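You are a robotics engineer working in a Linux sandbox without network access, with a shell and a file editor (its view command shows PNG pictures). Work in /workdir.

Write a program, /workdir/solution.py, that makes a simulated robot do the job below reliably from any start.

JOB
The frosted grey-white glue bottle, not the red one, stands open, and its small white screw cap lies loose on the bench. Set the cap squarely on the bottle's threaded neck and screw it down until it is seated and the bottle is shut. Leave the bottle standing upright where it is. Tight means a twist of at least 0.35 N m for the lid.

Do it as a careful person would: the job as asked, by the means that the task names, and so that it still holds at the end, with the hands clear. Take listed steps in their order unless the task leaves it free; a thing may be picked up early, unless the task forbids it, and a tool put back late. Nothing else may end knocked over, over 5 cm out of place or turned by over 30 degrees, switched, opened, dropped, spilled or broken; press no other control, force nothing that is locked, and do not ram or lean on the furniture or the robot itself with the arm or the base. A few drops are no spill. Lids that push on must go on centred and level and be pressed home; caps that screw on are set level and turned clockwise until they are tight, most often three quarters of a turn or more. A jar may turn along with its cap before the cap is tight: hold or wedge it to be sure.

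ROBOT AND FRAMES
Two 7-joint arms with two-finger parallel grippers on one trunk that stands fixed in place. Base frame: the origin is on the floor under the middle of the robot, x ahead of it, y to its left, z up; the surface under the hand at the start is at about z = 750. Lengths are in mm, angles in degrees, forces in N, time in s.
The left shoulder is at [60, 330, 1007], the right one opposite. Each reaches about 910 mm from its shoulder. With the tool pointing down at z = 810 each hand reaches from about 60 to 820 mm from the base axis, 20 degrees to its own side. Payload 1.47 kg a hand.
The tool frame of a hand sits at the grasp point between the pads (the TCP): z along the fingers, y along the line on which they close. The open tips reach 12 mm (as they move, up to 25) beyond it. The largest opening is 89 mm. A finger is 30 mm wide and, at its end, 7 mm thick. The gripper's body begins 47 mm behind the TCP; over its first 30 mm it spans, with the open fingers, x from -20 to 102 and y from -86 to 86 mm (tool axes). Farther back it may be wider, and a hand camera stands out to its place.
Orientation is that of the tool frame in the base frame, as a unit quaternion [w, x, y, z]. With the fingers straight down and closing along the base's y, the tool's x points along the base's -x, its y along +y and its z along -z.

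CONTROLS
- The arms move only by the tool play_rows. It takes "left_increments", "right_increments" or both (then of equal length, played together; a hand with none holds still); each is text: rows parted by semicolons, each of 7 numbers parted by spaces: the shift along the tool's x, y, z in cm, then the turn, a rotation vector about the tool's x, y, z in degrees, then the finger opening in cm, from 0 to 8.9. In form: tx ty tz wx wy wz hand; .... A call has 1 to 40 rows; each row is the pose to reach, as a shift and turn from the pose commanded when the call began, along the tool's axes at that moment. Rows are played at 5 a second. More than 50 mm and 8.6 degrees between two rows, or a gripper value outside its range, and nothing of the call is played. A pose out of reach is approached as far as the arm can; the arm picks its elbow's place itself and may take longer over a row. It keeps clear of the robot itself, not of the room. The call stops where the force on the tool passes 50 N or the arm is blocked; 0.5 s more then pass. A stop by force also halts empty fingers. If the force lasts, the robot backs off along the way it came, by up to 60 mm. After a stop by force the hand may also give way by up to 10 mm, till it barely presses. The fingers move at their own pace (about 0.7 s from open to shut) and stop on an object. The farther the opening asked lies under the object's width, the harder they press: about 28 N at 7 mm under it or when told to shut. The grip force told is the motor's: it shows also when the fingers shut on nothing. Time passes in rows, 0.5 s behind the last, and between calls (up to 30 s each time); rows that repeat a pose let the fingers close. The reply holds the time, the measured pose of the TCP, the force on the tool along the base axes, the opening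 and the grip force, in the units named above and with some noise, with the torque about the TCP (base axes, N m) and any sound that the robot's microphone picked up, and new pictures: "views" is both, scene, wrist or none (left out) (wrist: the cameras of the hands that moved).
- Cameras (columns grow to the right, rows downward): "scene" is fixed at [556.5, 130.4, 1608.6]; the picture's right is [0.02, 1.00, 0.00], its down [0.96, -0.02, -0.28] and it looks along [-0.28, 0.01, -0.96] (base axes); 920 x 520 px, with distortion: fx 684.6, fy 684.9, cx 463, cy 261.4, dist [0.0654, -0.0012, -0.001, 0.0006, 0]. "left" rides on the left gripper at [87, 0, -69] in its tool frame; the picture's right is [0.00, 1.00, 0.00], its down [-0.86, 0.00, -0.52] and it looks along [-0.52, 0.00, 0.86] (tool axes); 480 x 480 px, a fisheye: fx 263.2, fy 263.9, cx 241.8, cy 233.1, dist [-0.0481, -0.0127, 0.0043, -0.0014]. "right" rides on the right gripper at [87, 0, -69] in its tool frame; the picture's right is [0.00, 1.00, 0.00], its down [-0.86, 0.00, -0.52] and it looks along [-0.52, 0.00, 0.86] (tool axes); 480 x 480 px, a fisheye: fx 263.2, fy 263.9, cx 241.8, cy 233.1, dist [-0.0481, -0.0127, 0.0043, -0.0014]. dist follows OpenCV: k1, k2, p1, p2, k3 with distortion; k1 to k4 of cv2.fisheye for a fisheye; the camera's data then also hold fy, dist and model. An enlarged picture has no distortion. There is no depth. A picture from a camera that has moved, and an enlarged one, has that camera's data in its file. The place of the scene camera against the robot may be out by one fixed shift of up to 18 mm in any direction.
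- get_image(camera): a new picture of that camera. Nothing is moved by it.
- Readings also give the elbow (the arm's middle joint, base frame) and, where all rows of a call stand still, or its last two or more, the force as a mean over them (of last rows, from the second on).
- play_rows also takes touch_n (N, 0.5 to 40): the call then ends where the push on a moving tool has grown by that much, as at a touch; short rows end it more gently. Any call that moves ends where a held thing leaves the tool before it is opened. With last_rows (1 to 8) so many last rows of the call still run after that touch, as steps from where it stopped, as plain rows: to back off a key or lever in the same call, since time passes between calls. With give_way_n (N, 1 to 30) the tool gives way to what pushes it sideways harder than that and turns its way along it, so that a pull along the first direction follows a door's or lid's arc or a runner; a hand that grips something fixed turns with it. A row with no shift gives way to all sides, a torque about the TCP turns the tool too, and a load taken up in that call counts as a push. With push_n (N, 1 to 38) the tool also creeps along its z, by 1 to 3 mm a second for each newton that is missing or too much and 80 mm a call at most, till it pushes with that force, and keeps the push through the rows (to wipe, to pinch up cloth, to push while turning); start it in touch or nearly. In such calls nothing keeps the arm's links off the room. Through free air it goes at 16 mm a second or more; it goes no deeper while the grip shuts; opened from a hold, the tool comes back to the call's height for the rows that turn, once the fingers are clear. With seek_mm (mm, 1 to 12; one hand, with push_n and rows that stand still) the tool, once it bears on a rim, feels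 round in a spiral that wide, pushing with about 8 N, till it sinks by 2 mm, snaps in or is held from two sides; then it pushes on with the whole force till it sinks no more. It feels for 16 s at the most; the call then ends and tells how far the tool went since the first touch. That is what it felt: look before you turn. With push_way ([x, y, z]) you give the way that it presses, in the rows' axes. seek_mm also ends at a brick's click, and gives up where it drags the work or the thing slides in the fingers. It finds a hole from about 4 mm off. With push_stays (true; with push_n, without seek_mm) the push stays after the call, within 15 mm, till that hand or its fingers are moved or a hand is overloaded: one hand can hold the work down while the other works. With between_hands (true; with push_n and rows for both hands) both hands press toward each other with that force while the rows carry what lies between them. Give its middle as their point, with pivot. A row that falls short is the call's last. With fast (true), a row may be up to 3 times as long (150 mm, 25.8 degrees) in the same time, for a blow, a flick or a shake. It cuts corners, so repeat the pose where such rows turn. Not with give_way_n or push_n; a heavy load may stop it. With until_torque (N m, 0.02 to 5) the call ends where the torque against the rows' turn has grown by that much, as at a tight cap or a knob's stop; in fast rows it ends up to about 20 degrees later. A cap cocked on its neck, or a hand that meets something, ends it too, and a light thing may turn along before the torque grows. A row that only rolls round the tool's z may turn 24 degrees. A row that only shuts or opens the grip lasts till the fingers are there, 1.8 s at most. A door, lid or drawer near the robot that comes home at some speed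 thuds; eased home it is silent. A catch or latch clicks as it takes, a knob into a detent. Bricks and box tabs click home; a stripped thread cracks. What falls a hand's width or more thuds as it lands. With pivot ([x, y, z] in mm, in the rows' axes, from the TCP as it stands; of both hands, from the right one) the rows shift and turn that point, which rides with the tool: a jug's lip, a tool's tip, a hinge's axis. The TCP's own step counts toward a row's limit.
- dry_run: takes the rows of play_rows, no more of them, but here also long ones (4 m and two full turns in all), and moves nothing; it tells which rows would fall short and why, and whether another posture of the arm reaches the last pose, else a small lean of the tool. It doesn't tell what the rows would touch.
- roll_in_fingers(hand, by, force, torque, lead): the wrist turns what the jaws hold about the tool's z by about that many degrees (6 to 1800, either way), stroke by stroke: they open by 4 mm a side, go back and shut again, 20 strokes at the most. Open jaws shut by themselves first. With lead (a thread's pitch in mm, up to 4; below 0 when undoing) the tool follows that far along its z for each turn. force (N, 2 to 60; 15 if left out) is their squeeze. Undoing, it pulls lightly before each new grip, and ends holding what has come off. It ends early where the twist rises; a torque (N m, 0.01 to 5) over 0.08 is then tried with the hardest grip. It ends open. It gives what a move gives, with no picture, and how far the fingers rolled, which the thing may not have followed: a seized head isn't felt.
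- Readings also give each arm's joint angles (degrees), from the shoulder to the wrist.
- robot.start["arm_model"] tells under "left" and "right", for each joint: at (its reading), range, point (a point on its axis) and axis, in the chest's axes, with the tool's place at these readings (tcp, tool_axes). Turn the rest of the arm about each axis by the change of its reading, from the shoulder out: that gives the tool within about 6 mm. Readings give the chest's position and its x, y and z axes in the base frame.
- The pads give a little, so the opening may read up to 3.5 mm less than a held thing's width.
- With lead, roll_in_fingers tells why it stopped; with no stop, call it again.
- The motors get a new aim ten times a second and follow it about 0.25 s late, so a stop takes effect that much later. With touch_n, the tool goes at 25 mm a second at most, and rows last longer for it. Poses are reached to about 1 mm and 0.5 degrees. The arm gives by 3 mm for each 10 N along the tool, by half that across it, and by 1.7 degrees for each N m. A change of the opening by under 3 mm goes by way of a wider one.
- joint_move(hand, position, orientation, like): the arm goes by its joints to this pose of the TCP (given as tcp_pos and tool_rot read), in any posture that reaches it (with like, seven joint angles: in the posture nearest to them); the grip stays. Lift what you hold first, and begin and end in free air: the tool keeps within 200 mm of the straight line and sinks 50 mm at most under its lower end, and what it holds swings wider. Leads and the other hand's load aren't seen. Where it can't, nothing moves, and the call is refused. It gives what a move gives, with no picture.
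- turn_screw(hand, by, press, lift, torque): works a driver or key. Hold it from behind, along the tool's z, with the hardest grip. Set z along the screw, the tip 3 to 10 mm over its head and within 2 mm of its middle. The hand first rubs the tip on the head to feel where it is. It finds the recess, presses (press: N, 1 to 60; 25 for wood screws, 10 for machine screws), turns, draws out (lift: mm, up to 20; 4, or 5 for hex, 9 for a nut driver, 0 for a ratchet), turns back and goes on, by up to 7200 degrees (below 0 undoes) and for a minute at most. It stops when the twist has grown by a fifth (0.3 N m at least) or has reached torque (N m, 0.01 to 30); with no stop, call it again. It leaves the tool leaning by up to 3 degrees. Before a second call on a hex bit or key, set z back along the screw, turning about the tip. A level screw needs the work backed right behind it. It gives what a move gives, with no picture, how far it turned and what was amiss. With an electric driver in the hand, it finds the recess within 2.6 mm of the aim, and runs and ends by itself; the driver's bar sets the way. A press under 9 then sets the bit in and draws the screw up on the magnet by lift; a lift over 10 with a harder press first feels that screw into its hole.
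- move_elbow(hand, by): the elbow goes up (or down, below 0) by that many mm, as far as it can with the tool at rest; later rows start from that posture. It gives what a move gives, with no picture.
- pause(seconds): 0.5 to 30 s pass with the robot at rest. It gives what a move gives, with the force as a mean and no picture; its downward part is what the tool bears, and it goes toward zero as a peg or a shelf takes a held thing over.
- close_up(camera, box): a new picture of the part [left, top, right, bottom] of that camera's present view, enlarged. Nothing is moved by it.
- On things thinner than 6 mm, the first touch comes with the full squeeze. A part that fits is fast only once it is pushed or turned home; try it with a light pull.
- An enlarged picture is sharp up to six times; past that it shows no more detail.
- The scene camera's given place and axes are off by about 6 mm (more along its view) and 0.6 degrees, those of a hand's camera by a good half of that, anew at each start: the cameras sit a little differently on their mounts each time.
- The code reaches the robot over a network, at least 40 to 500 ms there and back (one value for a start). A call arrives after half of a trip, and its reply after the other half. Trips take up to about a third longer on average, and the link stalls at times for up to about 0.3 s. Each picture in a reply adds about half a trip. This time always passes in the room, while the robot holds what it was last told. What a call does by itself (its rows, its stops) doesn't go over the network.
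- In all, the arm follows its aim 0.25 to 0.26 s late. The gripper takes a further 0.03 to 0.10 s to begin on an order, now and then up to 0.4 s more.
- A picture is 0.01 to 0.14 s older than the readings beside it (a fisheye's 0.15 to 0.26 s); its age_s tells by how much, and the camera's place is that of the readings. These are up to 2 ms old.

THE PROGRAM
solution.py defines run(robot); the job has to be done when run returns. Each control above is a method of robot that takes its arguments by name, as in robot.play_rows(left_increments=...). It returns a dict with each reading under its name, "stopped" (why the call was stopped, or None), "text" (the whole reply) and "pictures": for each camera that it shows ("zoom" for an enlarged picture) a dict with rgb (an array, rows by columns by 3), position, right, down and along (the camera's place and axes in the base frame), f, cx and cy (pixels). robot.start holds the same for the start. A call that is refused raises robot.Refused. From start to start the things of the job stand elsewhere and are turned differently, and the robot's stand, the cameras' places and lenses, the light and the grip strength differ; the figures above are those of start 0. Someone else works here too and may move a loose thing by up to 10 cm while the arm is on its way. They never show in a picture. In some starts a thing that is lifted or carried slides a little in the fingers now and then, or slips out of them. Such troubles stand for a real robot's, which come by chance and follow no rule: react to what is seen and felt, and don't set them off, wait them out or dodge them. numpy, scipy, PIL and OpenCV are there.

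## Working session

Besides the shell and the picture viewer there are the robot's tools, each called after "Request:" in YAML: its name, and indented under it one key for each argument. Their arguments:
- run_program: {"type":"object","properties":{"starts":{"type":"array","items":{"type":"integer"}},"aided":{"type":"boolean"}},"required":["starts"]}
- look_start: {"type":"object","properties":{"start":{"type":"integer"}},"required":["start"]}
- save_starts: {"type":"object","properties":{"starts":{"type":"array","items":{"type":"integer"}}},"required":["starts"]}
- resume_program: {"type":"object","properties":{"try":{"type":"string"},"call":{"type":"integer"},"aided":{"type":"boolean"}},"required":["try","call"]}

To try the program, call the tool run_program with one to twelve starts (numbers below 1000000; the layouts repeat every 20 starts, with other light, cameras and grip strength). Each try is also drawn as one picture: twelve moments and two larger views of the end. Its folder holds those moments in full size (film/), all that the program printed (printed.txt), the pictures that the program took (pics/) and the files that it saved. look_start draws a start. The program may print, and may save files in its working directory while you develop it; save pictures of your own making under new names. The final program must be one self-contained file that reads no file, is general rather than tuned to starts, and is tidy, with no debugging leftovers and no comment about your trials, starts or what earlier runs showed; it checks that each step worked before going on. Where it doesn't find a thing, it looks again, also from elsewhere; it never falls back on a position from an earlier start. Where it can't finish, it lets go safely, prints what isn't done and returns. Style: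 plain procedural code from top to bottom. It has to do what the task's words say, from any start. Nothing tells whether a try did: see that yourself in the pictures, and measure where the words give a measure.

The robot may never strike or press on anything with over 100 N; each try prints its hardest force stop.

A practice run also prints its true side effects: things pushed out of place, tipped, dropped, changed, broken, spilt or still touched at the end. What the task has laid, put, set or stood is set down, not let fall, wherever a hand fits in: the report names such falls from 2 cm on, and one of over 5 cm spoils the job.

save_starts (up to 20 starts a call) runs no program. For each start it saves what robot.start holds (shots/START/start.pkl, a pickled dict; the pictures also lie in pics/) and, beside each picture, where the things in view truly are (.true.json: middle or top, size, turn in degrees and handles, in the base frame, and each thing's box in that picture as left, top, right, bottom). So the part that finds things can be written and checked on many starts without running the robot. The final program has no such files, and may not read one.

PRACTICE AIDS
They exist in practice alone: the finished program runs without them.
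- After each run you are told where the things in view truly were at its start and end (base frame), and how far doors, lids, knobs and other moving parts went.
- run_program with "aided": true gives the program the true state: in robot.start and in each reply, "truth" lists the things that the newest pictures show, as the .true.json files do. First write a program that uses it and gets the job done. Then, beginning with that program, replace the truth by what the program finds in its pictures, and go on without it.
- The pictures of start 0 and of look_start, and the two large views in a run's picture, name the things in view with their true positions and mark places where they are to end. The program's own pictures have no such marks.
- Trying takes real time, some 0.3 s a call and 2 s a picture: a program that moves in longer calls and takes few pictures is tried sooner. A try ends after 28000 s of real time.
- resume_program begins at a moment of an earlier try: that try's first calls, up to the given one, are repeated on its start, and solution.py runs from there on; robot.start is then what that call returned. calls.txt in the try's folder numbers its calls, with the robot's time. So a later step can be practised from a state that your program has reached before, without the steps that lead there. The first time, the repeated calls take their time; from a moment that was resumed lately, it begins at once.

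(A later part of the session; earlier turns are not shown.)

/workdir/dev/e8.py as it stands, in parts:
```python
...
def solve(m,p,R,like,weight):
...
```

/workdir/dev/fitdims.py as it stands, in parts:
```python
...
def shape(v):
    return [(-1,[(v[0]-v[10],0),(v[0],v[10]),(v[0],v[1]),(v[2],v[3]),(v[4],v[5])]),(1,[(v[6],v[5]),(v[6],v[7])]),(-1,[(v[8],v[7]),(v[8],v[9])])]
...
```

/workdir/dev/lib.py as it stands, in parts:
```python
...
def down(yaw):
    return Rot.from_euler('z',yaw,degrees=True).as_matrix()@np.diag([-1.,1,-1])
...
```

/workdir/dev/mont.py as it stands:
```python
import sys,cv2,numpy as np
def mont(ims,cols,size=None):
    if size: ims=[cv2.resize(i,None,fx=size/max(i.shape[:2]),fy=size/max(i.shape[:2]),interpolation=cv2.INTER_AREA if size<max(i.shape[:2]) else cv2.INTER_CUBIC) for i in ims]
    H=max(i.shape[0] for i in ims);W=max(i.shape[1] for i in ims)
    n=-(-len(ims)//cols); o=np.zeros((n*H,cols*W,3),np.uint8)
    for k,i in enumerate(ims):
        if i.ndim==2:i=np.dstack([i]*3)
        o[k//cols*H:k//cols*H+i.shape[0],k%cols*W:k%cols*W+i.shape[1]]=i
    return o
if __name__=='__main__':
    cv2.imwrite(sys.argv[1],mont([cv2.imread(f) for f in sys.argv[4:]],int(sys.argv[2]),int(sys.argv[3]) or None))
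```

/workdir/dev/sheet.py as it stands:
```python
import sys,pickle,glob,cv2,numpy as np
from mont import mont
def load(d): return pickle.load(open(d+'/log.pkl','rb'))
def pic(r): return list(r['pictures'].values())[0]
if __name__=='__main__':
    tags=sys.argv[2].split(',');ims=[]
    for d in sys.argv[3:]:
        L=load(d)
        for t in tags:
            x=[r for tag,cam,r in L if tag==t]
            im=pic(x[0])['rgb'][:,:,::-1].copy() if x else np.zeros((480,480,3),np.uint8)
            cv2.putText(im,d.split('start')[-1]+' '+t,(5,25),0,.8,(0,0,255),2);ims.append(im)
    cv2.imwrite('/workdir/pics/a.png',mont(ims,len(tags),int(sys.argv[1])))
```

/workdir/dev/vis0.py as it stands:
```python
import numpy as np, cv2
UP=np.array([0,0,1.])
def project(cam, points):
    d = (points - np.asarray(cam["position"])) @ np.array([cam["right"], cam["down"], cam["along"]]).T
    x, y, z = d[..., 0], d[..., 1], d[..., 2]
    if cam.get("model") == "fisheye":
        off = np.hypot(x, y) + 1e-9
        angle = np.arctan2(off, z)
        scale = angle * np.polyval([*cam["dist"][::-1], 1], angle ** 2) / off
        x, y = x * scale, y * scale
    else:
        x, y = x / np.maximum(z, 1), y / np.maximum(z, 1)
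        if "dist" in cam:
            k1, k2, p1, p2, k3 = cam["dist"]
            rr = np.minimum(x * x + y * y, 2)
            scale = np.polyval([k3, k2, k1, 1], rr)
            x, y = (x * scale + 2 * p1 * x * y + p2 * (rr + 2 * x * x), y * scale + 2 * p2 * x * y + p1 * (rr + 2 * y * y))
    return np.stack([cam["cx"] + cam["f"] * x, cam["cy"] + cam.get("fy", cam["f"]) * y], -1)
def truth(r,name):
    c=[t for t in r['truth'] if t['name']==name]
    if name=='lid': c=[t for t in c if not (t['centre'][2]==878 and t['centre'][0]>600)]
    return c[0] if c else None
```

```bash
cd /workdir/dev; cat > main.py <<'E'
"""Screw the loose cap onto the open glue bottle.

One hand fetches the cap, sets it on the neck and turns it; the other holds the bottle from the
side and watches the neck with its camera. Things are found by matching their outlines to the
edges in the pictures. A step that fails raises RuntimeError: the hands then draw back, and the
work goes on from a fresh look at the bench. Lengths are in mm and angles in degrees.
"""
import cv2
import numpy as np
from scipy.spatial.transform import Rotation

UP = np.array([0.0, 0.0, 1.0])
SIDE = {"left": 1, "right": -1}
OTHER = {"left": "right", "right": "left"}

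BENCH = 750
MOUTH = BENCH + 123
WAIST = BENCH + 62      # where the bottle is held
TRAVEL = BENCH + 200    # a hand at this height carries the cap clear of the bottles
SUNK, SEATED = -1, -4   # the cap's middle over the mouth: resting on the thread, and screwed home
TIGHT = 0.5             # N m, with a margin over the 0.35 that is asked for

TIPS = 25               # the fingertips beyond the TCP when they hold the cap
PINCH = 18.5            # the cap's middle beyond the TCP in a grip from above
SHUT, AJAR, WIDE = 0, 46, 89
HOLD_LEAN = 82
HAND_BOXES = np.array([[[-16, -34, -10], [16, 34, TIPS]], [[-20, -66, -70], [20, 66, -10]],
                       [[-56, -60, -250], [40, 60, -62]], [[20, -22, -90], [102, 22, -47]]])
UPRIGHT_JOINTS = [15, -10, 0, 120, 0, 70, 15]
LOOKOUTS = [(420, 230, 0), (330, 170, 0), (530, 260, 0), (380, 380, -60)]   # left hand's x, y, yaw

# A shape is a list of turned parts: (brighter +1, darker -1 or either 0, [(radius, height), ...]).
BODY = [(0, [(25.5, -123), (27.5, -120), (27.5, -41), (25.5, -35.5), (12, -16.5)])]
NECK = [(1, [(13.4, -16.9), (13.8, -16.4), (13.8, -15.8), (13.4, -15.3)]), (0, [(11.1, -15.2), (11.1, 0)])]
CAP = [(0, [(13.85, -7.9), (13.85, 7.9)])]
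BORE = [(-1, [(11.4, 8)])]
MATCH = 0.4             # the least score of an outline that counts as seen

CELL = 2.0
MAP = np.stack(np.meshgrid(np.arange(140, 780, CELL), np.arange(-600, 600, CELL), indexing="ij"), -1)
MAP = np.dstack([MAP, np.full(MAP.shape[:2], BENCH + 8.0)])


# ---- Geometry

def require(condition, complaint):
    if not condition:
        raise RuntimeError(complaint)


def unit(vector):
    return vector / (np.linalg.norm(vector, axis=-1, keepdims=True) + 1e-9)


def toward(yaw):
    return np.array([np.cos(np.radians(yaw)), np.sin(np.radians(yaw)), 0.0])


def heading(vector):
    return np.degrees(np.arctan2(vector[1], vector[0]))


def wrap(angle):
    return (angle + 180) % 360 - 180


def level(point, z):
    return np.array([point[0], point[1], z], float)


def apart(a, b):
    return np.hypot(a[..., 0] - b[0], a[..., 1] - b[1])


def attitude(yaw, lean=0):
    """Tool axes with the camera side toward yaw and the fingers swung up to that side by lean."""
    c, s = np.cos(np.radians(lean)), np.sin(np.radians(lean))
    x, z = c * toward(yaw) + s * UP, s * toward(yaw) - c * UP
    return np.column_stack([x, np.cross(z, x), z])


def shoulder(arm):
    return np.array([60.0, 330.0 * SIDE[arm], 1007.0])


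def bearing(arm, point):
    return heading(point - shoulder(arm))


def pose(reading, arm):
    w, x, y, z = reading[arm + "_tool_rot"]
    return np.array(reading[arm + "_tcp_pos"], float), Rotation.from_quat([x, y, z, w]).as_matrix()


def stance(rig, arm):
    """The hand's place, yaw and lean as measured last."""
    place, axes = pose(rig["now"], arm)
    return place, heading(np.cross(UP, axes[:, 1])), np.degrees(np.arctan2(axes[2, 0], -axes[2, 2]))


def posture(rig, arm, target, axes, like, stiffness):
    """Joint angles near `like` for a pose, the joints' places, and how much leeway the arm has left."""
    model = rig["robot"].start["arm_model"][arm]
    joints, weight = np.array(like, float), np.diag(np.square(stiffness))
    for _ in range(30):
        turn, shift, points, lines = np.eye(3), np.array(rig["now"]["chest position"]), [], []
        for point, line, change in zip(np.array(model["point"]), unit(np.array(model["axis"])), joints - model["at"]):
            points.append(turn @ point + shift)
            lines.append(turn @ line)
            step = cv2.Rodrigues(line * np.radians(change))[0]
            turn, shift = turn @ step, shift + turn @ (point - step @ point)
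        tcp = turn @ model["tcp"] + shift
        error = np.r_[target - tcp, 200 * cv2.Rodrigues(axes @ np.array(model["tool_axes"]) @ turn.T)[0].ravel()]
        slope = np.hstack([np.cross(lines, tcp - np.array(points)), 200 * np.array(lines)])
        change = np.degrees(np.linalg.solve(slope @ slope.T + weight + 100 * np.eye(7),
                                            slope @ error + weight @ np.radians(like - joints)))
        joints += change * 20 / max(20, abs(change).max())
    low, high = np.array(model["range"]).T
    return joints, np.array(points), min(3 * (joints - low).min(), 3 * (high - joints).min(), 120 - 20 * np.linalg.norm(error))


def clearance(place, axes, bottle):
    """The gap between a hand in this pose and the bottle."""
    heights, radii = np.array([-110, -90, -70, -50, -40, -25, -10]), np.array([28, 28, 28, 28, 28, 20, 14])
    spine = ((bottle + heights[:, None] * UP - place) @ axes)[:, None]
    gaps = np.linalg.norm(spine - np.clip(spine, HAND_BOXES[:, 0], HAND_BOXES[:, 1]), axis=-1)
    return (gaps - radii[:, None]).min()


# ---- Pictures

def project(cam, points):
    x, y, z = np.moveaxis((points - cam["position"]) @ np.array([cam["right"], cam["down"], cam["along"]]).T, -1, 0)
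    if cam.get("model") == "fisheye":
        off = np.hypot(x, y) + 1e-9
        angle = np.arctan2(off, z)
        scale = angle * np.polyval([*cam["dist"][::-1], 1], angle ** 2) / off
    else:
        scale = 1 / np.maximum(z, 1)
    return np.stack([cam["cx"] + cam["f"] * x * scale, cam["cy"] + cam.get("fy", cam["f"]) * y * scale], -1)


def sample(image, cam, points):
    return cv2.remap(image, project(cam, points).astype(np.float32), None, cv2.INTER_LINEAR)


def drop_to(cam, point, z):
    """Where the line of sight through the point has the height z."""
    ray = point - cam["position"]
    return cam["position"] + ray * (z - cam["position"][2]) / ray[2]


def outline(cam, shape, centre, axis=UP, spacing=2.0):
    """Points on the shape's visible edges, their outward normals in the picture, and the contrast due."""
    eye = cam["position"] - centre
    height = eye @ axis
    near = unit(eye - height * axis + 1e-6)
    away = eye @ near
    points, tangents, signs = [], [], []
    for sign, profile in shape:
        profile = np.array([(0, profile[0][1]), *profile, (0, profile[-1][1])], float)
        faces = unit(np.diff(profile, axis=0)[:, ::-1] * [1, -1])
        for (r, z), (next_r, next_z), below, above in zip(profile[1:-1], profile[2:], faces[:-1], faces[1:]):
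            a = np.linspace(-np.pi, np.pi, int(2 * np.pi * r / spacing), endpoint=False)
            sees_below, sees_above = (f[0] * (away * np.cos(a) - r) + f[1] * (height - z) > 0 for f in (below, above))
            rim = sees_below != sees_above
            shown = rim | (sees_below & (below @ above < 0.5))
            points.append(np.c_[r * np.cos(a), r * np.sin(a), 0 * a + z][shown])
            tangents.append((np.c_[-np.sin(a), np.cos(a), 0 * a] * np.where(sees_above, 1, -1)[:, None])[shown])
            signs.append(sign * rim[shown])
            cos = (r - above[1] * (height - z) / (above[0] + 1e-9)) / (away + 1e-9)
            if next_r > 0 and abs(cos) < 1:
                share = np.linspace(0, 1, 2 * int(np.hypot(next_r - r, next_z - z) / spacing) + 1)[1::2, None]
                for way in (1, -1):
                    out = np.array([cos, way * np.sqrt(1 - cos ** 2), 0])
                    flank = (next_r - r) * out + (next_z - z) * UP
                    points.append(r * out + z * UP + share * flank)
                    tangents.append(way * unit(flank) + 0 * share)
                    signs.append(np.full(len(share), sign))
    frame = np.array([near, np.cross(axis, near), axis])
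    points, tangents = centre + np.vstack(points) @ frame, np.vstack(tangents) @ frame
    along = project(cam, points + 0.1 * tangents) - project(cam, points)
    return points, unit(along[:, ::-1] * [-1, 1]), np.concatenate(signs)


def gradients(cam, blur):
    """The picture's gradients, scaled so that an edge reads as its relative contrast."""
    grey = cv2.GaussianBlur(np.log(cam["rgb"].mean(2, dtype=np.float32) + 12), (0, 0), blur)
    return np.dstack([cv2.Sobel(grey, -1, 1, 0), cv2.Sobel(grey, -1, 0, 1)]) * float(0.31 * np.hypot(blur, 0.8))


def match(cam, gradient, edges, shifts):
    """For each shift of the outline, how well the picture's edges run along it (1 at best)."""
    points, normals, signs = edges
    found = sample(gradient, cam, points + shifts[:, None])
    across = found[..., 0] * normals[:, 0] + found[..., 1] * normals[:, 1]
    along = found[..., 0] * normals[:, 1] - found[..., 1] * normals[:, 0]
    agreement = np.where(signs == 0, abs(across) - abs(along), -signs * across)
    return (agreement / np.sqrt(across ** 2 + along ** 2 + 0.08 ** 2)).mean(1)


def lattice(counts):
    return np.stack(np.meshgrid(*[np.arange(-n, n + 1.0) for n in counts]), -1).reshape(-1, 3)


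def peaks(points, scores, spacing, count):
    """The best few (score, point) pairs that lie well apart."""
    found, scores = [], scores.copy()
    while len(found) < count and scores.max() > -1:
        best = scores.argmax()
        found.append((scores[best], points[best]))
        scores[np.linalg.norm(points - points[best], axis=1) < spacing] = -1
    return found


def fit(cam, shape, guess, span, axis=UP, depth=12, step=1.2, finest=0.15, rivals=4):
    """(score, place) of the shape within span across the line of sight and depth along it."""
    ray = unit(guess - cam["position"])
    across = unit(np.cross(ray, cam["down"]))
    basis = np.array([across, np.cross(ray, across), 3 * ray])
    pixels = cam["f"] / np.linalg.norm(guess - cam["position"])
    counts, found = np.ceil(np.array([span, span, depth / 3]) / step), [(0, guess)]
    while step >= finest:
        shifts = lattice(counts) * step @ basis
        gradient = gradients(cam, max(1.0, 0.4 * step * pixels))
        scores = [match(cam, gradient, outline(cam, shape, place, axis), shifts) for _, place in found]
        found = peaks(np.vstack([place + shifts for _, place in found]), np.concatenate(scores), 4, rivals)
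        step, counts = step / 2, np.where(counts > 0, 3, 0)
    return found[0]


def fit_loose_cap(cam, guess):
    """(score, middle, axis) of a cap that lies flat or on its side; the axis points to the end in view."""
    score, place = fit(cam, CAP, level(guess, BENCH + 8), 20, finest=0.3)
    flat = score, drop_to(cam, place, BENCH + 8), UP
    if score > 0.6:
        return flat
    place, yaw = level(guess, BENCH + 14), 0
    for turns, span, depth, step in ((range(0, 180, 15), 20, 0, 1.5), (range(-9, 10, 3), 2, 12, 0.75)):
        tries = [(*fit(cam, CAP, place, span, toward(yaw + turn), depth, step, step / 2, 1), yaw + turn) for turn in turns]
        score, place, yaw = max(tries, key=lambda entry: entry[0])
    axis = toward(yaw) * np.sign(toward(yaw) @ (cam["position"] - place))
    return flat if flat[0] > score else (score, drop_to(cam, place, BENCH + 14), axis)


def is_red(cam, bottle):
    ring = np.array([[bottle + 22 * toward(yaw) - 35 * UP for yaw in range(0, 360, 15)]])
    red, green, _ = np.median(sample(cam["rgb"], cam, ring)[0], 0) / np.median(cam["rgb"], (0, 1))
    return red > 1.3 * green


def bottle_candidates(cam):
    gradient, shifts = gradients(cam, 1.2), lattice((7, 7, 0)) * 3
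    tiles = [level(point, MOUTH) for point in MAP[11::22, 11::22].reshape(-1, 3)]
    tiles = [tile for tile in tiles if unit(tile - cam["position"]) @ cam["along"] > 0.45]
    scores = [match(cam, gradient, outline(cam, BODY + NECK, tile, spacing=4), shifts) for tile in tiles]
    return peaks(np.vstack([tile + shifts for tile in tiles]), np.concatenate(scores), 40, 3)


def bench_map(cam):
    """For each cell of MAP: whether it shows the bench, and how much darker than the bench around it."""
    grey = sample(cam["rgb"].mean(2).astype(np.uint8), cam, MAP)
    around = cv2.medianBlur(grey, 45) + 1.0
    lit = around > 0.55 * np.percentile(around, 85)
    return lit, np.clip(1 - grey / around, 0, 0.3) * lit


def cap_candidates(cams, bottle):
    """Small dark-rimmed spots on bare bench."""
    radius = CELL * np.hypot(*np.mgrid[-20:21, -20:21])
    spot, ring = radius < 20, (radius > 27) & (radius < 40)
    scores = 0
    for cam in cams:
        dark = bench_map(cam)[1]
        hidden = drop_to(cam, outline(cam, BODY + NECK, bottle)[0].T, MAP[0, 0, 2]) if False else np.array(
            [drop_to(cam, point, BENCH + 8) for point in outline(cam, BODY + NECK, bottle)[0]])
        cv2.fillConvexPoly(dark, cv2.convexHull(((hidden - MAP[0, 0])[:, 1::-1] / CELL).astype(np.int32)), 0)
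        scores = scores + np.maximum(0, cv2.filter2D(dark, -1, spot / spot.sum() - 2.5 * ring / ring.sum()))
    return [entry for entry in peaks(MAP.reshape(-1, 3), scores.ravel(), 35, 6) if entry[0] > 0.02]


def free_room(cams, bottle, cap):
    """For each cell of MAP, the distance to the nearest thing or edge of the bench."""
    bare = np.zeros(MAP.shape[:2], bool)
    for lit, dark in map(bench_map, cams):
        bare |= lit & (cv2.dilate(cv2.blur(dark, (3, 3)), np.ones((9, 9))) < 0.15)
    if cap is not None:
        bare |= apart(MAP, cap) < 45
    bare &= apart(MAP, bottle) > 30
    return CELL * cv2.distanceTransform(np.pad(bare, 1).astype(np.uint8), cv2.DIST_L2, 5)[1:-1, 1:-1]


# ---- Moves

def play(rig, arm, rows, **options):
    """Play rows of (shift, turn) at the hand's present opening; tell why they stopped, if they did."""
    rows = [[*np.divide(row[:3], 10), *row[3:], rig["gap"][arm] / 10] for row in rows]
    text = "; ".join(" ".join(f"{value:.3f}" for value in row) for row in rows)
    rig["now"] = rig["robot"].play_rows(**{arm + "_increments": text}, **options)
    return rig["now"]["stopped"]


def fingers(rig, arm, gap):
    rig["gap"][arm] = gap
    play(rig, arm, np.zeros((2, 6)))
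    return rig["now"][arm + "_finger_gap"]


def glide(rig, arm, target, yaw, lean=0, pace=40, **options):
    """Ease the hand along a straight line; the wrist rolls the way that keeps it inside its range."""
    place, *angles = stance(rig, arm)
    ends = np.array([[*place, *angles], [*target, yaw, lean]])
    for end in ends:
        end[3] = bearing(arm, end[:3]) + wrap(end[3] - bearing(arm, end[:3]))
    change = ends[1] - ends[0]
    count = int(2 + 1.5 * max(np.linalg.norm(change[:3]) / pace, np.linalg.norm(change[3:]) / 8))
    if count > 38:
        half = ends.mean(0)
        return (glide(rig, arm, half[:3], *half[3:], pace, **options)
                or glide(rig, arm, target, yaw, lean, pace, **options))
    axes = pose(rig["now"], arm)[1]
    share = np.minimum(np.arange(1, count + 3) / count, 1)[:, None]
    path = ends[0] + change * share ** 2 * (3 - 2 * share)
    turns = [Rotation.from_matrix(axes.T @ attitude(*point[3:])).as_rotvec(degrees=True) for point in path]
    return play(rig, arm, np.hstack([(path[:, :3] - place) @ axes, turns]), **options)


def move(rig, arm, target, yaw, lean=0, within=3.0, **options):
    for _ in range(3):
        stopped = glide(rig, arm, target, yaw, lean, **options)
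        require(not stopped, stopped)
        miss = np.linalg.norm(pose(rig["now"], arm)[0] - target)
        if miss < within:
            break
    require(miss < 3, f"the {arm} hand does not reach its place")


def roll(rig, arm, angle, rate, **options):
    """Turn the hand clockwise about its own axis, by rate in each row."""
    count = int(np.ceil(abs(angle) / rate))
    return play(rig, arm, [[0, 0, 0, 0, 0, angle * min(row / count, 1)] for row in range(1, count + 3)], **options)


def swing(rig, arm, target, yaw, lean, joints):
    x, y, z, w = Rotation.from_matrix(attitude(yaw, lean)).as_quat().tolist()
    rig["now"] = rig["robot"].joint_move(hand=arm, position=[float(value) for value in target],
                                         orientation=[w, x, y, z], like=[float(value) for value in joints])
    require(not rig["now"]["stopped"], rig["now"]["stopped"])


def park(rig, arm):
    swing(rig, arm, [300, 360 * SIDE[arm], 1080], -150 * SIDE[arm], 0, [28, -51, -20, 135, -15, 94, -136])


def look(rig, arm, point, radius):
    """An enlarged picture of the point from the hand's camera."""
    start = rig["robot"].start
    (start_place, start_axes), (place, axes) = pose(start, arm), pose(rig["now"], arm)
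    cam = start["pictures"][arm]
    point = start_place + start_axes @ axes.T @ (point - place)
    half = np.clip(cam["f"] * radius / np.linalg.norm(point - cam["position"]), 40, 160)
    middle = np.clip(project(cam, point), half, len(cam["rgb"]) - half)
    box = [int(value) for value in (*(middle - half), *(middle + half))]
    return rig["robot"].close_up(camera=arm, box=box)["pictures"]["zoom"]


def carries_cap(rig, arm):
    return rig["load"] is not None and rig["load"]["arm"] == arm and rig["now"][arm + "_finger_gap"] > 10


def draw_back(rig, arm):
    """Let go of anything but the carried cap, and lift the hand clear."""
    place, yaw, lean = stance(rig, arm)
    holder = lean > HOLD_LEAN - 10
    if rig["gap"][arm] == SHUT and not carries_cap(rig, arm):
        fingers(rig, arm, WIDE if holder else AJAR)
    if place[2] < TRAVEL - 5:
        if holder:
            glide(rig, arm, place - 90 * toward(yaw), yaw, lean, pace=25)
            place = place - 130 * toward(yaw)
        glide(rig, arm, level(place, TRAVEL + 50 * holder), yaw, lean)


# ---- Finding the bottle and the cap

def nearer_arm(rig, point):
    return min(SIDE, key=lambda arm: apart(pose(rig["now"], arm)[0], point))


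def find_bottle(rig, cams):
    """The middle of the open bottle's mouth, confirmed in an enlarged picture, or None."""
    for _, guess in sorted(sum(map(bottle_candidates, cams), []), key=lambda entry: -entry[0]):
        cam = look(rig, nearer_arm(rig, guess), guess - 25 * UP, 65)
        score, place = fit(cam, NECK, guess, 18, finest=0.3)
        if score > MATCH and not is_red(cam, place):
            return drop_to(cam, place, MOUTH)
    return None


def find_cap(rig, cams, bottle):
    """The loose cap's middle and axis, confirmed in an enlarged picture, or None."""
    for _, guess in cap_candidates(cams, bottle):
        first = nearer_arm(rig, guess)
        for arm in (first, OTHER[first]):
            score, place, axis = fit_loose_cap(look(rig, arm, guess, 45), guess)
            if score > MATCH + 0.05 and apart(place, bottle) > 30:
                return place, axis
    return None


def survey(rig):
    """Look over the bench, from one place after another, for the bottle and for the cap unless it is in hand."""
    for x, y, yaw in LOOKOUTS:
        for arm in sorted(SIDE, key=lambda arm: SIDE[arm] * pose(rig["now"], arm)[0][1]):
            swing(rig, arm, [x, y * SIDE[arm], 1060], yaw * SIDE[arm], 0, UPRIGHT_JOINTS)
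        cams = [rig["robot"].get_image(camera=arm)["pictures"][arm] for arm in SIDE]
        bottle = find_bottle(rig, cams)
        if bottle is None:
            continue
        if any(carries_cap(rig, arm) for arm in SIDE):
            return bottle, None, free_room(cams, bottle, None)
        cap = find_cap(rig, cams, bottle)
        if cap is not None:
            return bottle, cap, free_room(cams, bottle, cap[0])
    raise LookupError("the open glue bottle is not to be seen" if bottle is None else "the loose cap is not to be seen")


def opposite_looks(rig, arm, point, yaw):
    """Two pictures from above with the hand turned half round between them: the camera's error cancels."""
    middle = bearing(arm, point)
    first = np.clip((yaw - middle) % 180, 35, 145)
    for turn in (first - 180, first):
        move(rig, arm, level(point, TRAVEL), middle + turn)
        yield look(rig, arm, point, 42)


def locate(rig, arm, shape, guess, complaint):
    places = []
    for cam in opposite_looks(rig, arm, guess, bearing(arm, guess) + 90):
        score, place = fit(cam, shape, guess, 22)
        require(score > MATCH, complaint)
        places.append(drop_to(cam, place, guess[2]))
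    require(apart(*places) < 32, complaint)
    return np.mean(places, 0)


def inspect_cap(rig, arm, guess, axis, bottle):
    """The loose cap's middle and the way its opening faces."""
    places, axes, bores = [], [], []
    for cam in opposite_looks(rig, arm, guess, heading(bottle - guess) + 90 if axis[2] else heading(axis)):
        score, place, axis = fit_loose_cap(cam, guess)
        require(score > MATCH, "the cap is no longer where it was")
        places.append(place)
        axes.append(axis)
        bores.append(fit(cam, BORE, place, 3, axis, step=0.6, finest=0.3)[0])
    require(apart(*places) < 28 and abs(axes[0] @ axes[1]) > 0.95, "the cap has moved")
    if axis[2]:
        return np.mean(places, 0), UP if np.mean(bores) > 0.55 else -UP
    return np.mean(places, 0), unit(axes[0] - axes[1]) * np.sign(bores[0] - bores[1])


def see(rig, arm, shape, guess, complaint, axis=UP, span=12):
    """Where the hand's camera sees a thing that is expected at the guess."""
    score, place = fit(look(rig, arm, guess - 5 * UP, 22 + span), shape, guess, span, axis)
    require(score > MATCH, complaint)
    return place


# ---- Handling the loose cap

def plan_pick(rig, arm, cap, opening, bottle):
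    """How to take the cap: yaw, lean, its middle in the tool frame, and the lean for laying it down.

    An upright cap with room around it is taken from straight above and is ready to go on. Any
    other is taken with the hand leaning, and laid down again on open bench; where it lies the
    wrong way up, the opposite lean then tips it over by a quarter turn.
    """
    yaws = bearing(arm, cap) + np.arange(-150, 151, 15)
    if opening[2] < 0:
        options = [(0, yaw, 0, (0, 0, PINCH), 0) for yaw in yaws] + [(22, yaw, -30, (6, 0, 22.5), -30) for yaw in yaws]
    elif opening[2] > 0:
        options = [(0, yaw, -36, (4, 0, 24.5), 58) for yaw in yaws]
    else:
        options = [(0, heading(-opening), -30, (0, 0, 20), 50)]
        options += [(22, heading(-opening) + turn, -30, (0, 0, 20), -30) for turn in (90, 180, 270)]
    rated = []
    for detour, yaw, lean, grip, lay in options:
        axes, turn = attitude(yaw, lean), wrap(yaw - bearing(arm, cap))
        place = cap - axes @ grip
        like = [*UPRIGHT_JOINTS[:6], SIDE[arm] * turn]
        leeway, gap = posture(rig, arm, place, axes, like, [1, 1, 6, 1, 1, 1, 1])[2], clearance(place, axes, bottle)
        if leeway > 20 and gap > 3:
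            rated.append((min(gap, 30) + min(leeway, 60) / 10 - abs(turn) / 40 - detour, yaw, lean, grip, lay))
    require(rated, "the hand cannot get at the cap")
    return max(rated)[1:]


def take_cap(rig, arm, cap, yaw, lean=0, grip=(0, 0, PINCH), lay=0, axis=UP):
    """Come down on the cap, with a last look on the way, and grip it."""
    place = cap - attitude(yaw, lean) @ grip
    fingers(rig, arm, AJAR)
    move(rig, arm, level(place, TRAVEL), yaw, lean)
    move(rig, arm, place + 40 * UP, yaw, lean, within=0.5)
    see(rig, arm, CAP, cap, "the cap is no longer under the hand", axis)
    move(rig, arm, place, yaw, lean, within=0.6, touch_n=5)
    require(13 < fingers(rig, arm, SHUT) < 30, "the fingers have missed the cap")
    rig["load"] = {"arm": arm, "grip": grip, "lay": lay}


def open_spot(arm, room, near):
    """A place on open bench, within easy reach of the arm and as near to the given point as that allows."""
    reach = apart(MAP, shoulder(arm))
    rating = np.minimum(room, 150) - 0.3 * apart(MAP, near) - abs(reach - np.clip(reach, 400, 560))
    return MAP.reshape(-1, 3)[rating.argmax()]


def lay_cap_down(rig, arm, bottle, room):
    """Lower the cap on open bench till it touches, and let go."""
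    grip, lean = rig["load"]["grip"], rig["load"]["lay"]
    spot = open_spot(arm, room, np.array([bottle[0], 0])) + 6 * UP
    yaw = bearing(arm, spot)
    if lean:
        ways = [(yaw + turn, attitude(yaw + turn, lean)) for turn in (-70, 70)]
        yaw = max(ways, key=lambda way: apart(spot - 150 * way[1][:, 2], bottle))[0]
    place = spot - attitude(yaw, lean) @ grip
    require(clearance(place, attitude(yaw, lean), bottle) > 15, "there is no room to lay the cap down")
    move(rig, arm, level(place, TRAVEL), yaw, lean)
    move(rig, arm, place + 20 * UP, yaw, lean)
    require(glide(rig, arm, place - 25 * UP, yaw, lean, pace=3, touch_n=2), "the cap has not met the bench")
    glide(rig, arm, pose(rig["now"], arm)[0] + 0.5 * UP, yaw, lean)
    rig["load"] = None
    draw_back(rig, arm)


# ---- Holding the bottle

def plan_hold(rig, arm, bottle):
    """The heading for a grip from the side that leaves the arm most leeway, and the joints to begin with."""
    rated = []
    for like, slants in (([50, 45, -35, 120, 120, 95, -140], (35, 45, 55, 65)),
                         ([-5, 58, 48, 112, 40, 65, -140], (65, 75, 85, 95))):
        for slant in slants:
            yaw = bearing(arm, bottle) - SIDE[arm] * slant
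            joints, stiffness, margins = like, [1, 6, 6, 1, 12, 6, 22], []
            for back, rise in ((0, 0), (110, 0), (130, 95), (150, 190)):
                place = level(bottle, WAIST + rise) - back * toward(yaw)
                joints, points, leeway = posture(rig, arm, place, attitude(yaw, HOLD_LEAN), joints, stiffness)
                stiffness = [5] * 7
                upper_arm, forearm, wrist = np.linspace(points[0], points[3], 9), np.linspace(points[3], points[4], 9), points[4]
                margins += [leeway, apart(upper_arm, (-110, 0)).min() - 100, apart(forearm, bottle).min() - 130,
                            2 * (wrist[2] - BENCH - 100), max(560, bottle[0] + 100) - wrist[0],
                            340 - 2 * joints[3], 2 * abs(joints[5])]
            rated.append((min(margins), yaw, joints))
    return max(rated, key=lambda entry: entry[0])[1:]


def hold_bottle(rig, arm, bottle, yaw, joints):
    """Come at the bottle from the side, making sure at each stage that it is still there, and grip it."""
    waist, way = level(bottle, WAIST), toward(yaw)
    fingers(rig, arm, WIDE)
    swing(rig, arm, waist - 150 * way + 190 * UP, yaw, HOLD_LEAN, joints)
    for back in (110, 50, 6):
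        see(rig, arm, NECK, bottle, "the bottle is no longer where it was")
        move(rig, arm, waist - back * way, yaw, HOLD_LEAN, within=0.6)
    require(49 < fingers(rig, arm, SHUT) < 58, "the fingers have missed the bottle")


# ---- Capping

def set_cap(rig, arm, bottle, neck, yaw):
    """Line the carried cap up with the neck, as the holder's camera sees both, lower it and let go."""
    def offset():
        require(carries_cap(rig, arm), "the cap has slipped out of the fingers")
        expected = neck + pose(rig["now"], arm)[0] - PINCH * UP - bottle
        return see(rig, OTHER[arm], CAP, expected, "the cap does not show between the fingers", span=18) - neck

    move(rig, arm, level(bottle, TRAVEL), yaw)
    move(rig, arm, bottle + (PINCH + 23) * UP, yaw, within=0.5)
    for _ in range(5):
        error = offset() - 13 * UP
        if np.hypot(*error[:2]) < 0.4 and abs(error[2]) < 2:
            break
        move(rig, arm, pose(rig["now"], arm)[0] - np.clip(error, -12, 12), yaw, within=0.4)
    glide(rig, arm, pose(rig["now"], arm)[0] - 19 * UP, yaw, pace=2, touch_n=3)
    if offset()[2] > 5:
        play(rig, arm, np.zeros((4, 6)), push_n=5, seek_mm=6)
    rest = offset()
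    require(np.hypot(*rest[:2]) < 2.5 and rest[2] < 9, "the cap has not gone onto the neck")
    glide(rig, arm, pose(rig["now"], arm)[0] + 0.5 * UP, yaw)
    rig["load"] = None
    draw_back(rig, arm)


def twist(rig, arm):
    """The torque on the cap, as both wrists feel it."""
    return (rig["now"][arm + "_wrist_torque"][2] - rig["now"][OTHER[arm] + "_wrist_torque"][2]) / 2


def wrist_angle(rig, arm):
    """How far the wrist is wound anticlockwise from the middle of its range."""
    return SIDE[arm] * rig["now"][arm + "_joint angles"][6]


def screw_cap(rig, arm, cap, run_in):
    """One stroke of the wrist, quick over the free run of the thread; the twist that it ends with."""
    take_cap(rig, arm, cap, stance(rig, arm)[1] + 150 - wrist_angle(rig, arm))
    rig["load"] = None
    snug = run_in and roll(rig, arm, 220, 10, push_n=4, until_torque=0.2)
    while not snug and wrist_angle(rig, arm) > -135:
        snug = roll(rig, arm, min(80, 145 + wrist_angle(rig, arm)), 2.5, push_n=4, until_torque=0.2)
    torque = 0
    for _ in range(12):
        if not snug or torque > TIGHT or wrist_angle(rig, arm) < -168:
            break
        stopped = roll(rig, arm, 3, 3)
        require(not stopped, stopped)
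        torque = twist(rig, arm)
    draw_back(rig, arm)
    return torque


def cap_bottle(rig, arm, bottle, yaw):
    """With the bottle held, put the cap on and screw it home."""
    holder = OTHER[arm]
    neck = see(rig, holder, NECK, bottle, "the neck does not show")
    torque = 0
    for _ in range(7):
        if carries_cap(rig, arm):
            try:
                set_cap(rig, arm, bottle, neck, yaw)
            except RuntimeError as trouble:
                print("Trying again:", trouble)
                draw_back(rig, arm)
                continue
        seat = see(rig, holder, CAP, neck + 2 * UP, "the cap has fallen") - neck
        if torque > TIGHT - 0.08 and seat[2] < SEATED + 1.2:
            return
        cap = locate(rig, arm, CAP, bottle + seat, "the cap does not show on the neck")
        if seat[2] < SUNK + 2:
            torque = screw_cap(rig, arm, level(cap, MOUTH + min(SUNK, seat[2] + 0.5)), seat[2] > SUNK - 1.5)
        else:
            take_cap(rig, arm, cap, yaw)
            draw_back(rig, arm)
    raise LookupError("the cap does not screw down tight")


def work(rig):
    """One go at the job; False where it has only moved the cap to a better place or turned it over."""
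    bottle, cap, room = survey(rig)
    capper = "left" if bottle[1] > 0 else "right"
    holder = OTHER[capper]
    if cap is None:
        arm = rig["load"]["arm"]
    else:
        arm = capper if apart(cap[0], shoulder(capper)) < 675 else holder
    park(rig, OTHER[arm])
    if arm == capper:
        bottle = locate(rig, arm, NECK, bottle, "the bottle is no longer where it was")
    if cap is not None:
        place, opening = inspect_cap(rig, arm, *cap, bottle)
        take_cap(rig, arm, place, *plan_pick(rig, arm, place, opening, bottle), opening)
        draw_back(rig, arm)
        require(carries_cap(rig, arm), "the cap has slipped out of the fingers")
    if arm != capper or rig["load"]["lay"]:
        lay_cap_down(rig, arm, bottle, room)
        return False

    yaw, joints = plan_hold(rig, holder, bottle)
    cap_yaw = min((yaw, yaw + 180), key=lambda angle: abs(wrap(angle - bearing(capper, bottle))))
    beyond = ((MAP - bottle) @ toward(yaw) > 40) & (apart(MAP, bottle) < 130)
    move(rig, capper, level(MAP[beyond][room[beyond].argmax()], TRAVEL), cap_yaw)
    hold_bottle(rig, holder, bottle, yaw, joints)
    cap_bottle(rig, capper, bottle, cap_yaw)
    return True


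def run(robot):
    rig = {"robot": robot, "now": robot.start, "gap": {"left": WIDE, "right": WIDE}, "load": None}
    for _ in range(10):
        try:
            done = work(rig)
        except (RuntimeError, robot.Refused) as trouble:
            print("Starting over:", trouble)
            done = False
        except LookupError as trouble:
            print("Not done:", trouble)
            done = True
        for arm in sorted(SIDE, key=lambda arm: stance(rig, arm)[2]):
            draw_back(rig, arm)
        if done:
            return
E
python3 - <<'E'
import re
s=open('main.py').read()
s=s.replace('''drop_to(cam, outline(cam, BODY + NECK, bottle)[0].T, MAP[0, 0, 2]) if False else np.array(
            [drop_to''','np.array([drop_to')
open('main.py','w').write(s)
E
cat > off1.py <<'E'
from main import *
from vis0 import truth
from sheet import load,pic
import glob,time
for d in sorted(glob.glob('../runs/0[01][089]_*')):
    L=load(d);line=d[-9:]
    for tag in ['park','wide1','wide2','wide3']:
        R=[r for t,c,r in L if t==tag]
        if not R: continue
        c=np.array([truth(r,'lid') for r in R if truth(r,'lid')][0]['centre']);b=level([truth(r,'glue bottle') for r in R if truth(r,'glue bottle')][0]['centre'],873)
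        cams=[pic(r) for r in R[1:]];t0=time.time()
        f=lambda C,x,tol:' '.join(f"{'*' if apart(p,x)<tol else ''}{s:.2f}" for s,p in C[:4])
        line+=' | b '+f(sorted(sum(map(bottle_candidates,cams),[]),key=lambda e:-e[0]),b,18)+' c '+f(cap_candidates(cams,b),c,18)+f' {time.time()-t0:.1f}s'
    print(line)
E
python3 off1.py
```

```text
08_start0 | b *0.65 0.46 0.33 0.33 c 0.22 0.14 0.14 0.13 5.6s
08_start1 | b *0.69 0.36 0.32 0.32 c 0.25 0.17 *0.16 0.16 5.4s
8_start12 | b *0.66 *0.50 0.46 0.41 c 0.22 0.19 0.17 *0.15 5.5s
8_start17 | b *0.63 0.37 0.34 0.32 c 0.19 *0.16 0.12 0.11 5.2s
08_start6 | b *0.55 0.46 0.42 0.40 c 0.19 0.19 0.17 0.14 4.8s
08_start9 | b *0.71 0.44 0.37 0.36 c 0.23 0.17 0.16 *0.15 5.4s
9_start10 | b *0.75 0.41 0.31 0.30 c 0.20 0.18 0.16 0.12 6.2s
9_start11 | b *0.70 0.36 0.32 0.32 c 0.27 *0.18 0.15 0.15 5.5s
9_start13 | b *0.68 0.44 0.31 0.30 c 0.19 *0.13 0.12 0.11 4.0s
9_start19 | b *0.69 0.42 0.35 0.31 c 0.22 0.21 0.16 0.15 3.8s
09_start2 | b *0.72 0.44 0.36 0.35 c 0.22 0.18 0.17 0.14 5.1s
09_start3 | b *0.68 *0.40 0.33 0.28 c 0.18 0.17 *0.16 0.14 4.0s
09_start4 | b *0.63 0.40 0.39 0.34 c 0.21 0.20 0.16 0.15 4.2s
09_start5 | b *0.64 0.34 0.31 0.30 c *0.18 0.16 0.15 0.14 6.5s
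09_start7 | b *0.70 0.37 0.36 0.31 c 0.20 0.19 0.16 0.15 4.4s
09_start8 | b *0.64 0.39 0.34 0.31 c 0.20 0.19 0.17 *0.17 5.3s
0_start17 | b *0.67 0.41 0.39 0.26 c *0.41 0.12 0.09 0.09 5.1s | b *0.66 0.43 0.40 0.26 c *0.28 0.12 0.09 0.09 5.6s | b *0.64 0.39 0.36 0.27 c *0.16 0.12 0.09 0.08 5.3s
10_start8 | b *0.62 *0.45 0.41 0.36 c *0.40 0.18 0.18 0.17 5.6s | b *0.64 *0.46 0.40 0.33 c *0.40 0.20 0.18 0.17 5.5s | b *0.63 *0.45 0.40 0.34 c *0.23 0.20 0.18 0.18 5.8s
```

```bash
cd /workdir/dev; cat > off2.py <<'E'
from main import *
from vis0 import truth
from sheet import load,pic,mont
ims=[]
for d,tag in [('009_start2','park'),('008_start0','park'),('010_start8','wide3')]:
    L=load('../runs/'+d)
    R=[r for t,c,r in L if t==tag]
    c=np.array([truth(r,'lid') for r in R if truth(r,'lid')][0]['centre']);b=level([truth(r,'glue bottle') for r in R if truth(r,'glue bottle')][0]['centre'],873)
    cams=[pic(r) for r in R[1:]];C=cap_candidates(cams,b)
    for cam in cams:
        ims.append(sample(cam['rgb'],cam,MAP)[:,:,::-1].copy())
        for s,p in C: cv2.circle(ims[-1],tuple(((p-MAP[0,0])[1::-1]/CELL).astype(int)),10,(0,0,255))
    ims.append(np.uint8(np.clip(free_room(cams,b,c),0,255)))
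cv2.imwrite('../pics/a.png',mont(ims,3))
E
python3 off2.py
```

```text
(no output)
```

View /workdir/pics/a.png

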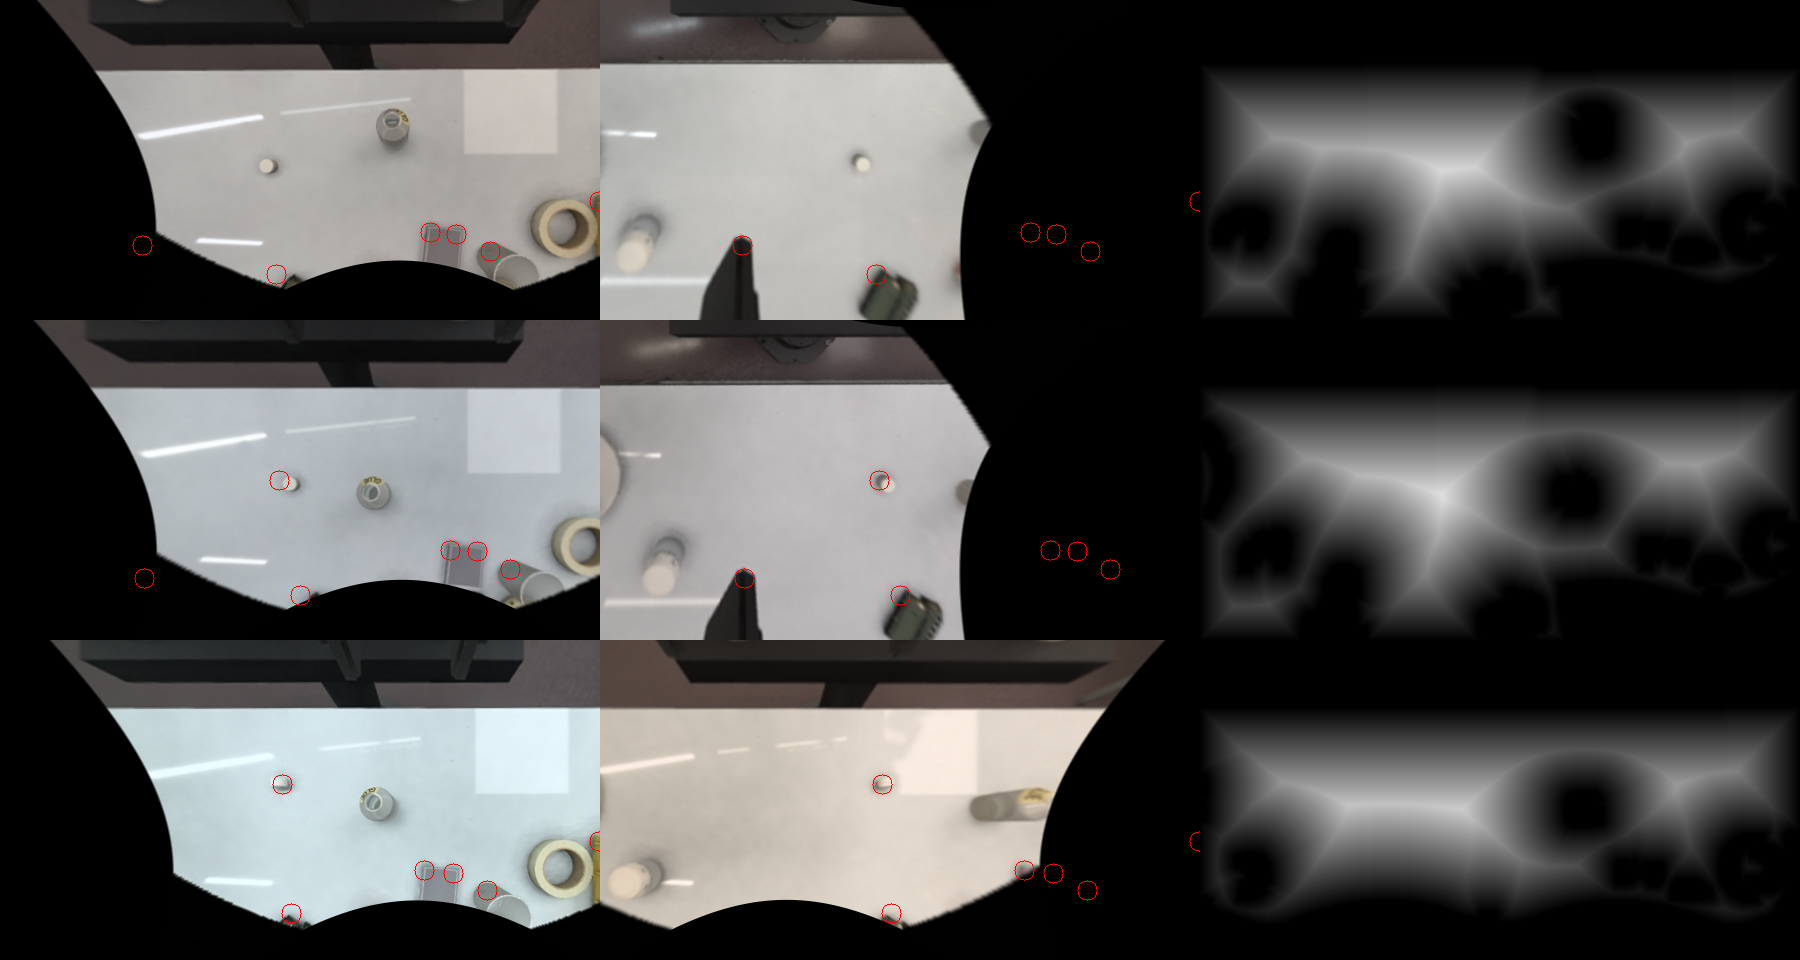

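```bash
cd /workdir/dev; python3 - <<'E'
s=open('main.py').read()
s=s.replace('''    around = cv2.medianBlur(grey, 45) + 1.0
    lit = around > 0.55 * np.percentile(around, 85)
    return lit, np.clip(1 - grey / around, 0, 0.3) * lit
''','''    around = cv2.medianBlur(grey, 85) + 1.0
    lit = around > 0.55 * np.percentile(around, 85)
    return lit, np.clip(1 - grey / around, -0.1, 0.2) * lit
''')
s=s.replace('''        dark = bench_map(cam)[1]
''','''        lit, dark = bench_map(cam)
''')
s=s.replace('''        scores = scores + np.maximum(0, cv2.filter2D(dark, -1, spot / spot.sum() - 2.5 * ring / ring.sum()))
''','''        inside = cv2.filter2D(abs(dark), -1, spot / spot.sum())
        outside = cv2.filter2D(np.where(lit, np.maximum(dark, -0.3 * dark), 0.06), -1, ring / ring.sum())
        scores = scores + np.maximum(0, inside - 3 * outside)
''').replace('entry[0] > 0.02','entry[0] > 0.01')
open('main.py','w').write(s)
s=open('off1.py').read()
s=s.replace("' | b '+f(sorted(sum(map(bottle_candidates,cams),[]),key=lambda e:-e[0]),b,18)+","").replace("'wide3']","'wide3','lost']").replace("for r in R[1:]]","for r in R if 'scene' not in r['pictures']]").replace("if truth(r,'glue bottle')][0]","if truth(r,'glue bottle')][0]")
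open('off1.py','w').write(s)
E
python3 off1.py; python3 off2.py
```

```text
08_start0 c 0.09 *0.06 0.05 0.05 0.3s
08_start1 c *0.14 0.08 0.06 0.05 0.4s
8_start12 c *0.16 0.09 0.05 0.05 0.3s
8_start17 c *0.12 0.06 0.05 0.05 0.2s
08_start6 c 0.09 0.08 0.06 *0.05 0.3s
08_start9 c *0.12 0.09 0.08 0.06 0.3s
9_start10 c *0.10 0.06 0.06 0.05 0.3s
9_start11 c *0.14 0.09 0.07 0.05 0.2s
9_start13 c *0.08 0.06 0.05 0.05 0.3s
9_start19 c *0.11 0.08 0.06 0.05 0.3s
09_start2 c 0.09 0.08 *0.08 0.06 0.3s
09_start3 c *0.13 0.07 0.05 0.05 0.3s
09_start4 c *0.10 0.08 0.07 0.05 0.3s c 0.08 *0.05 0.04 0.03 0.2s
09_start5 c *0.13 0.07 0.04 0.04 0.4s
09_start7 c *0.10 0.09 0.07 0.06 0.3s
09_start8 c *0.16 0.06 0.05 0.04 0.3s c 0.07 0.04 0.04 0.04 0.2s
0_start17 c *0.25 0.05 0.05 0.05 0.3s c *0.19 0.05 0.05 0.05 0.3s c *0.16 0.05 0.05 0.04 0.3s
10_start8 c *0.24 0.08 0.05 0.05 0.3s c *0.27 0.08 0.05 0.05 0.3s c *0.17 0.08 0.05 0.05 0.3s
```

```bash
cd /workdir/dev; sed -i 's/np.percentile(around, 85)/np.percentile(around, 95)/' main.py
cat > wrap.py <<'E'

# ---------- development wrapper
import pickle as _pk, time as _time, traceback as _tb
_LOG=[];_T=[];_S={'t':0,'truth':None,'n':0}
def _f(x):
    if isinstance(x,np.ndarray): return str(np.round(x,1).tolist()) if x.size<8 else 'arr'
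    if isinstance(x,(float,np.floating)): return f'{x:.2f}'
    if isinstance(x,(tuple,list)): return '('+','.join(_f(v) for v in x)+')' if len(x)<9 else 'list'
    if isinstance(x,dict): return ''
    return str(x)
def _tr():
    out=''
    for t in _S['truth'] or []:
        if t['name']=='glue bottle' or t['name']=='lid' and not(t['centre'][2]==878 and t['centre'][0]>640): out+=f" {t['name'][0]}{[int(v) for v in t['centre']]}/{t['tilt']}"
    return out
def _trace(name):
    g=globals()[name]
    def h(*a,**k):
        try: r=g(*a,**k)
        except Exception as e:
            _T.append(f"{_S['t']:.0f} #{_S['n']} {name} !! {e}");raise
        rig=a[0];extra=''
        if name in('roll','glide','fingers'):
            n=rig['now'];m=a[1]
            if name=='glide' and not (r or k): return r
            extra=f"{n[m+'_tcp_pos']} F{n[m+'_ft_force']} Tz{n[m+'_wrist_torque'][2]},{n[OTHER[m]+'_wrist_torque'][2]} ff{n[m+'_finger_force']} q{[int(v) for v in n[m+'_joint angles']]}"
        if name in('see','locate','inspect_cap','find_cap','find_bottle'): extra=f"sc{_f(_S['sc'])} true"+_tr()
        _S['sc']=[] if name in('see','locate','inspect_cap','find_cap','find_bottle') else _S.get('sc',[])
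        args=' '.join(_f(v) for v in a if not(isinstance(v,str) and ' ' in v) and not(isinstance(v,list)))
        _T.append(f"{_S['t']:.0f} #{_S['n']} {name} {args} -> {_f(r)[:70]} {extra}");return r
    globals()[name]=h
for _n in 'see locate inspect_cap find_cap find_bottle plan_pick plan_hold roll glide fingers screw_cap open_spot'.split(): _trace(_n)
_fit=fit
def fit(cam,shape,guess,span,axis=UP,*a,**k):
    r=_fit(cam,shape,guess,span,axis,*a,**k)
    if not a: _S.setdefault('sc',[]).append(r[0]);cam.setdefault('fits',[]).append((shape,r[1],axis,r[0],guess))
    return r
_run=run
def run(robot):
    class P: pass
    p=P();p.start=robot.start;p.Refused=robot.Refused
    def mk(name):
        def g(**k):
            r=getattr(robot,name)(**k);_S['t']=r.get('t',_S['t']);_S['n']+=1
            if 'seek_mm' in k: _T.append(f"{_S['t']:.0f} seek {r['stopped']} {[v for n,v in r.items() if 'went' in n]}")
            if name in('get_image','close_up'): _S['truth']=r.get('truth');_LOG.append((str(_S['n']),k['camera'],r))
            return r
        return g
    for name in 'play_rows joint_move get_image close_up pause roll_in_fingers dry_run'.split(): setattr(p,name,mk(name))
    try: globals().get('_test',_run)(p)
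    finally:
        open('trace.txt','w').write('\n'.join(_T)+'\n');_pk.dump(_LOG,open('log.pkl','wb'))
        print('seek',sum(' seek ' in t for t in _T),[t.split('->')[1].strip() for t in _T if 'screw_cap' in t and '->' in t])
E
cat > ov.py <<'E'
import sys
from main import *
from sheet import load,pic,mont
def draw(cam,tag):
    im=cam['rgb'][:,:,::-1].copy();txt=tag
    for shape,p,axis,s,g in cam.get('fits',[]):
        P,N,S=outline(cam,shape,p,axis)
        for uv in project(cam,P): cv2.circle(im,tuple(int(v) for v in uv.round()),2,(0,0,255),-1)
        txt+=f' {s:.2f}'
    cv2.putText(im,txt,(5,35),0,1.1,(0,255,255),2);return im
if __name__=='__main__':
    L=load('../runs/'+sys.argv[1]);lo,hi=map(int,sys.argv[2:4]);size=int(sys.argv[4]) if len(sys.argv)>4 else 240
    cv2.imwrite('../pics/a.png',mont([draw(pic(r),t) for t,c,r in L if lo<=int(t)<=hi],1680//size,size))
E
cat main.py wrap.py > ../solution.py
```

```text
(no output)
```

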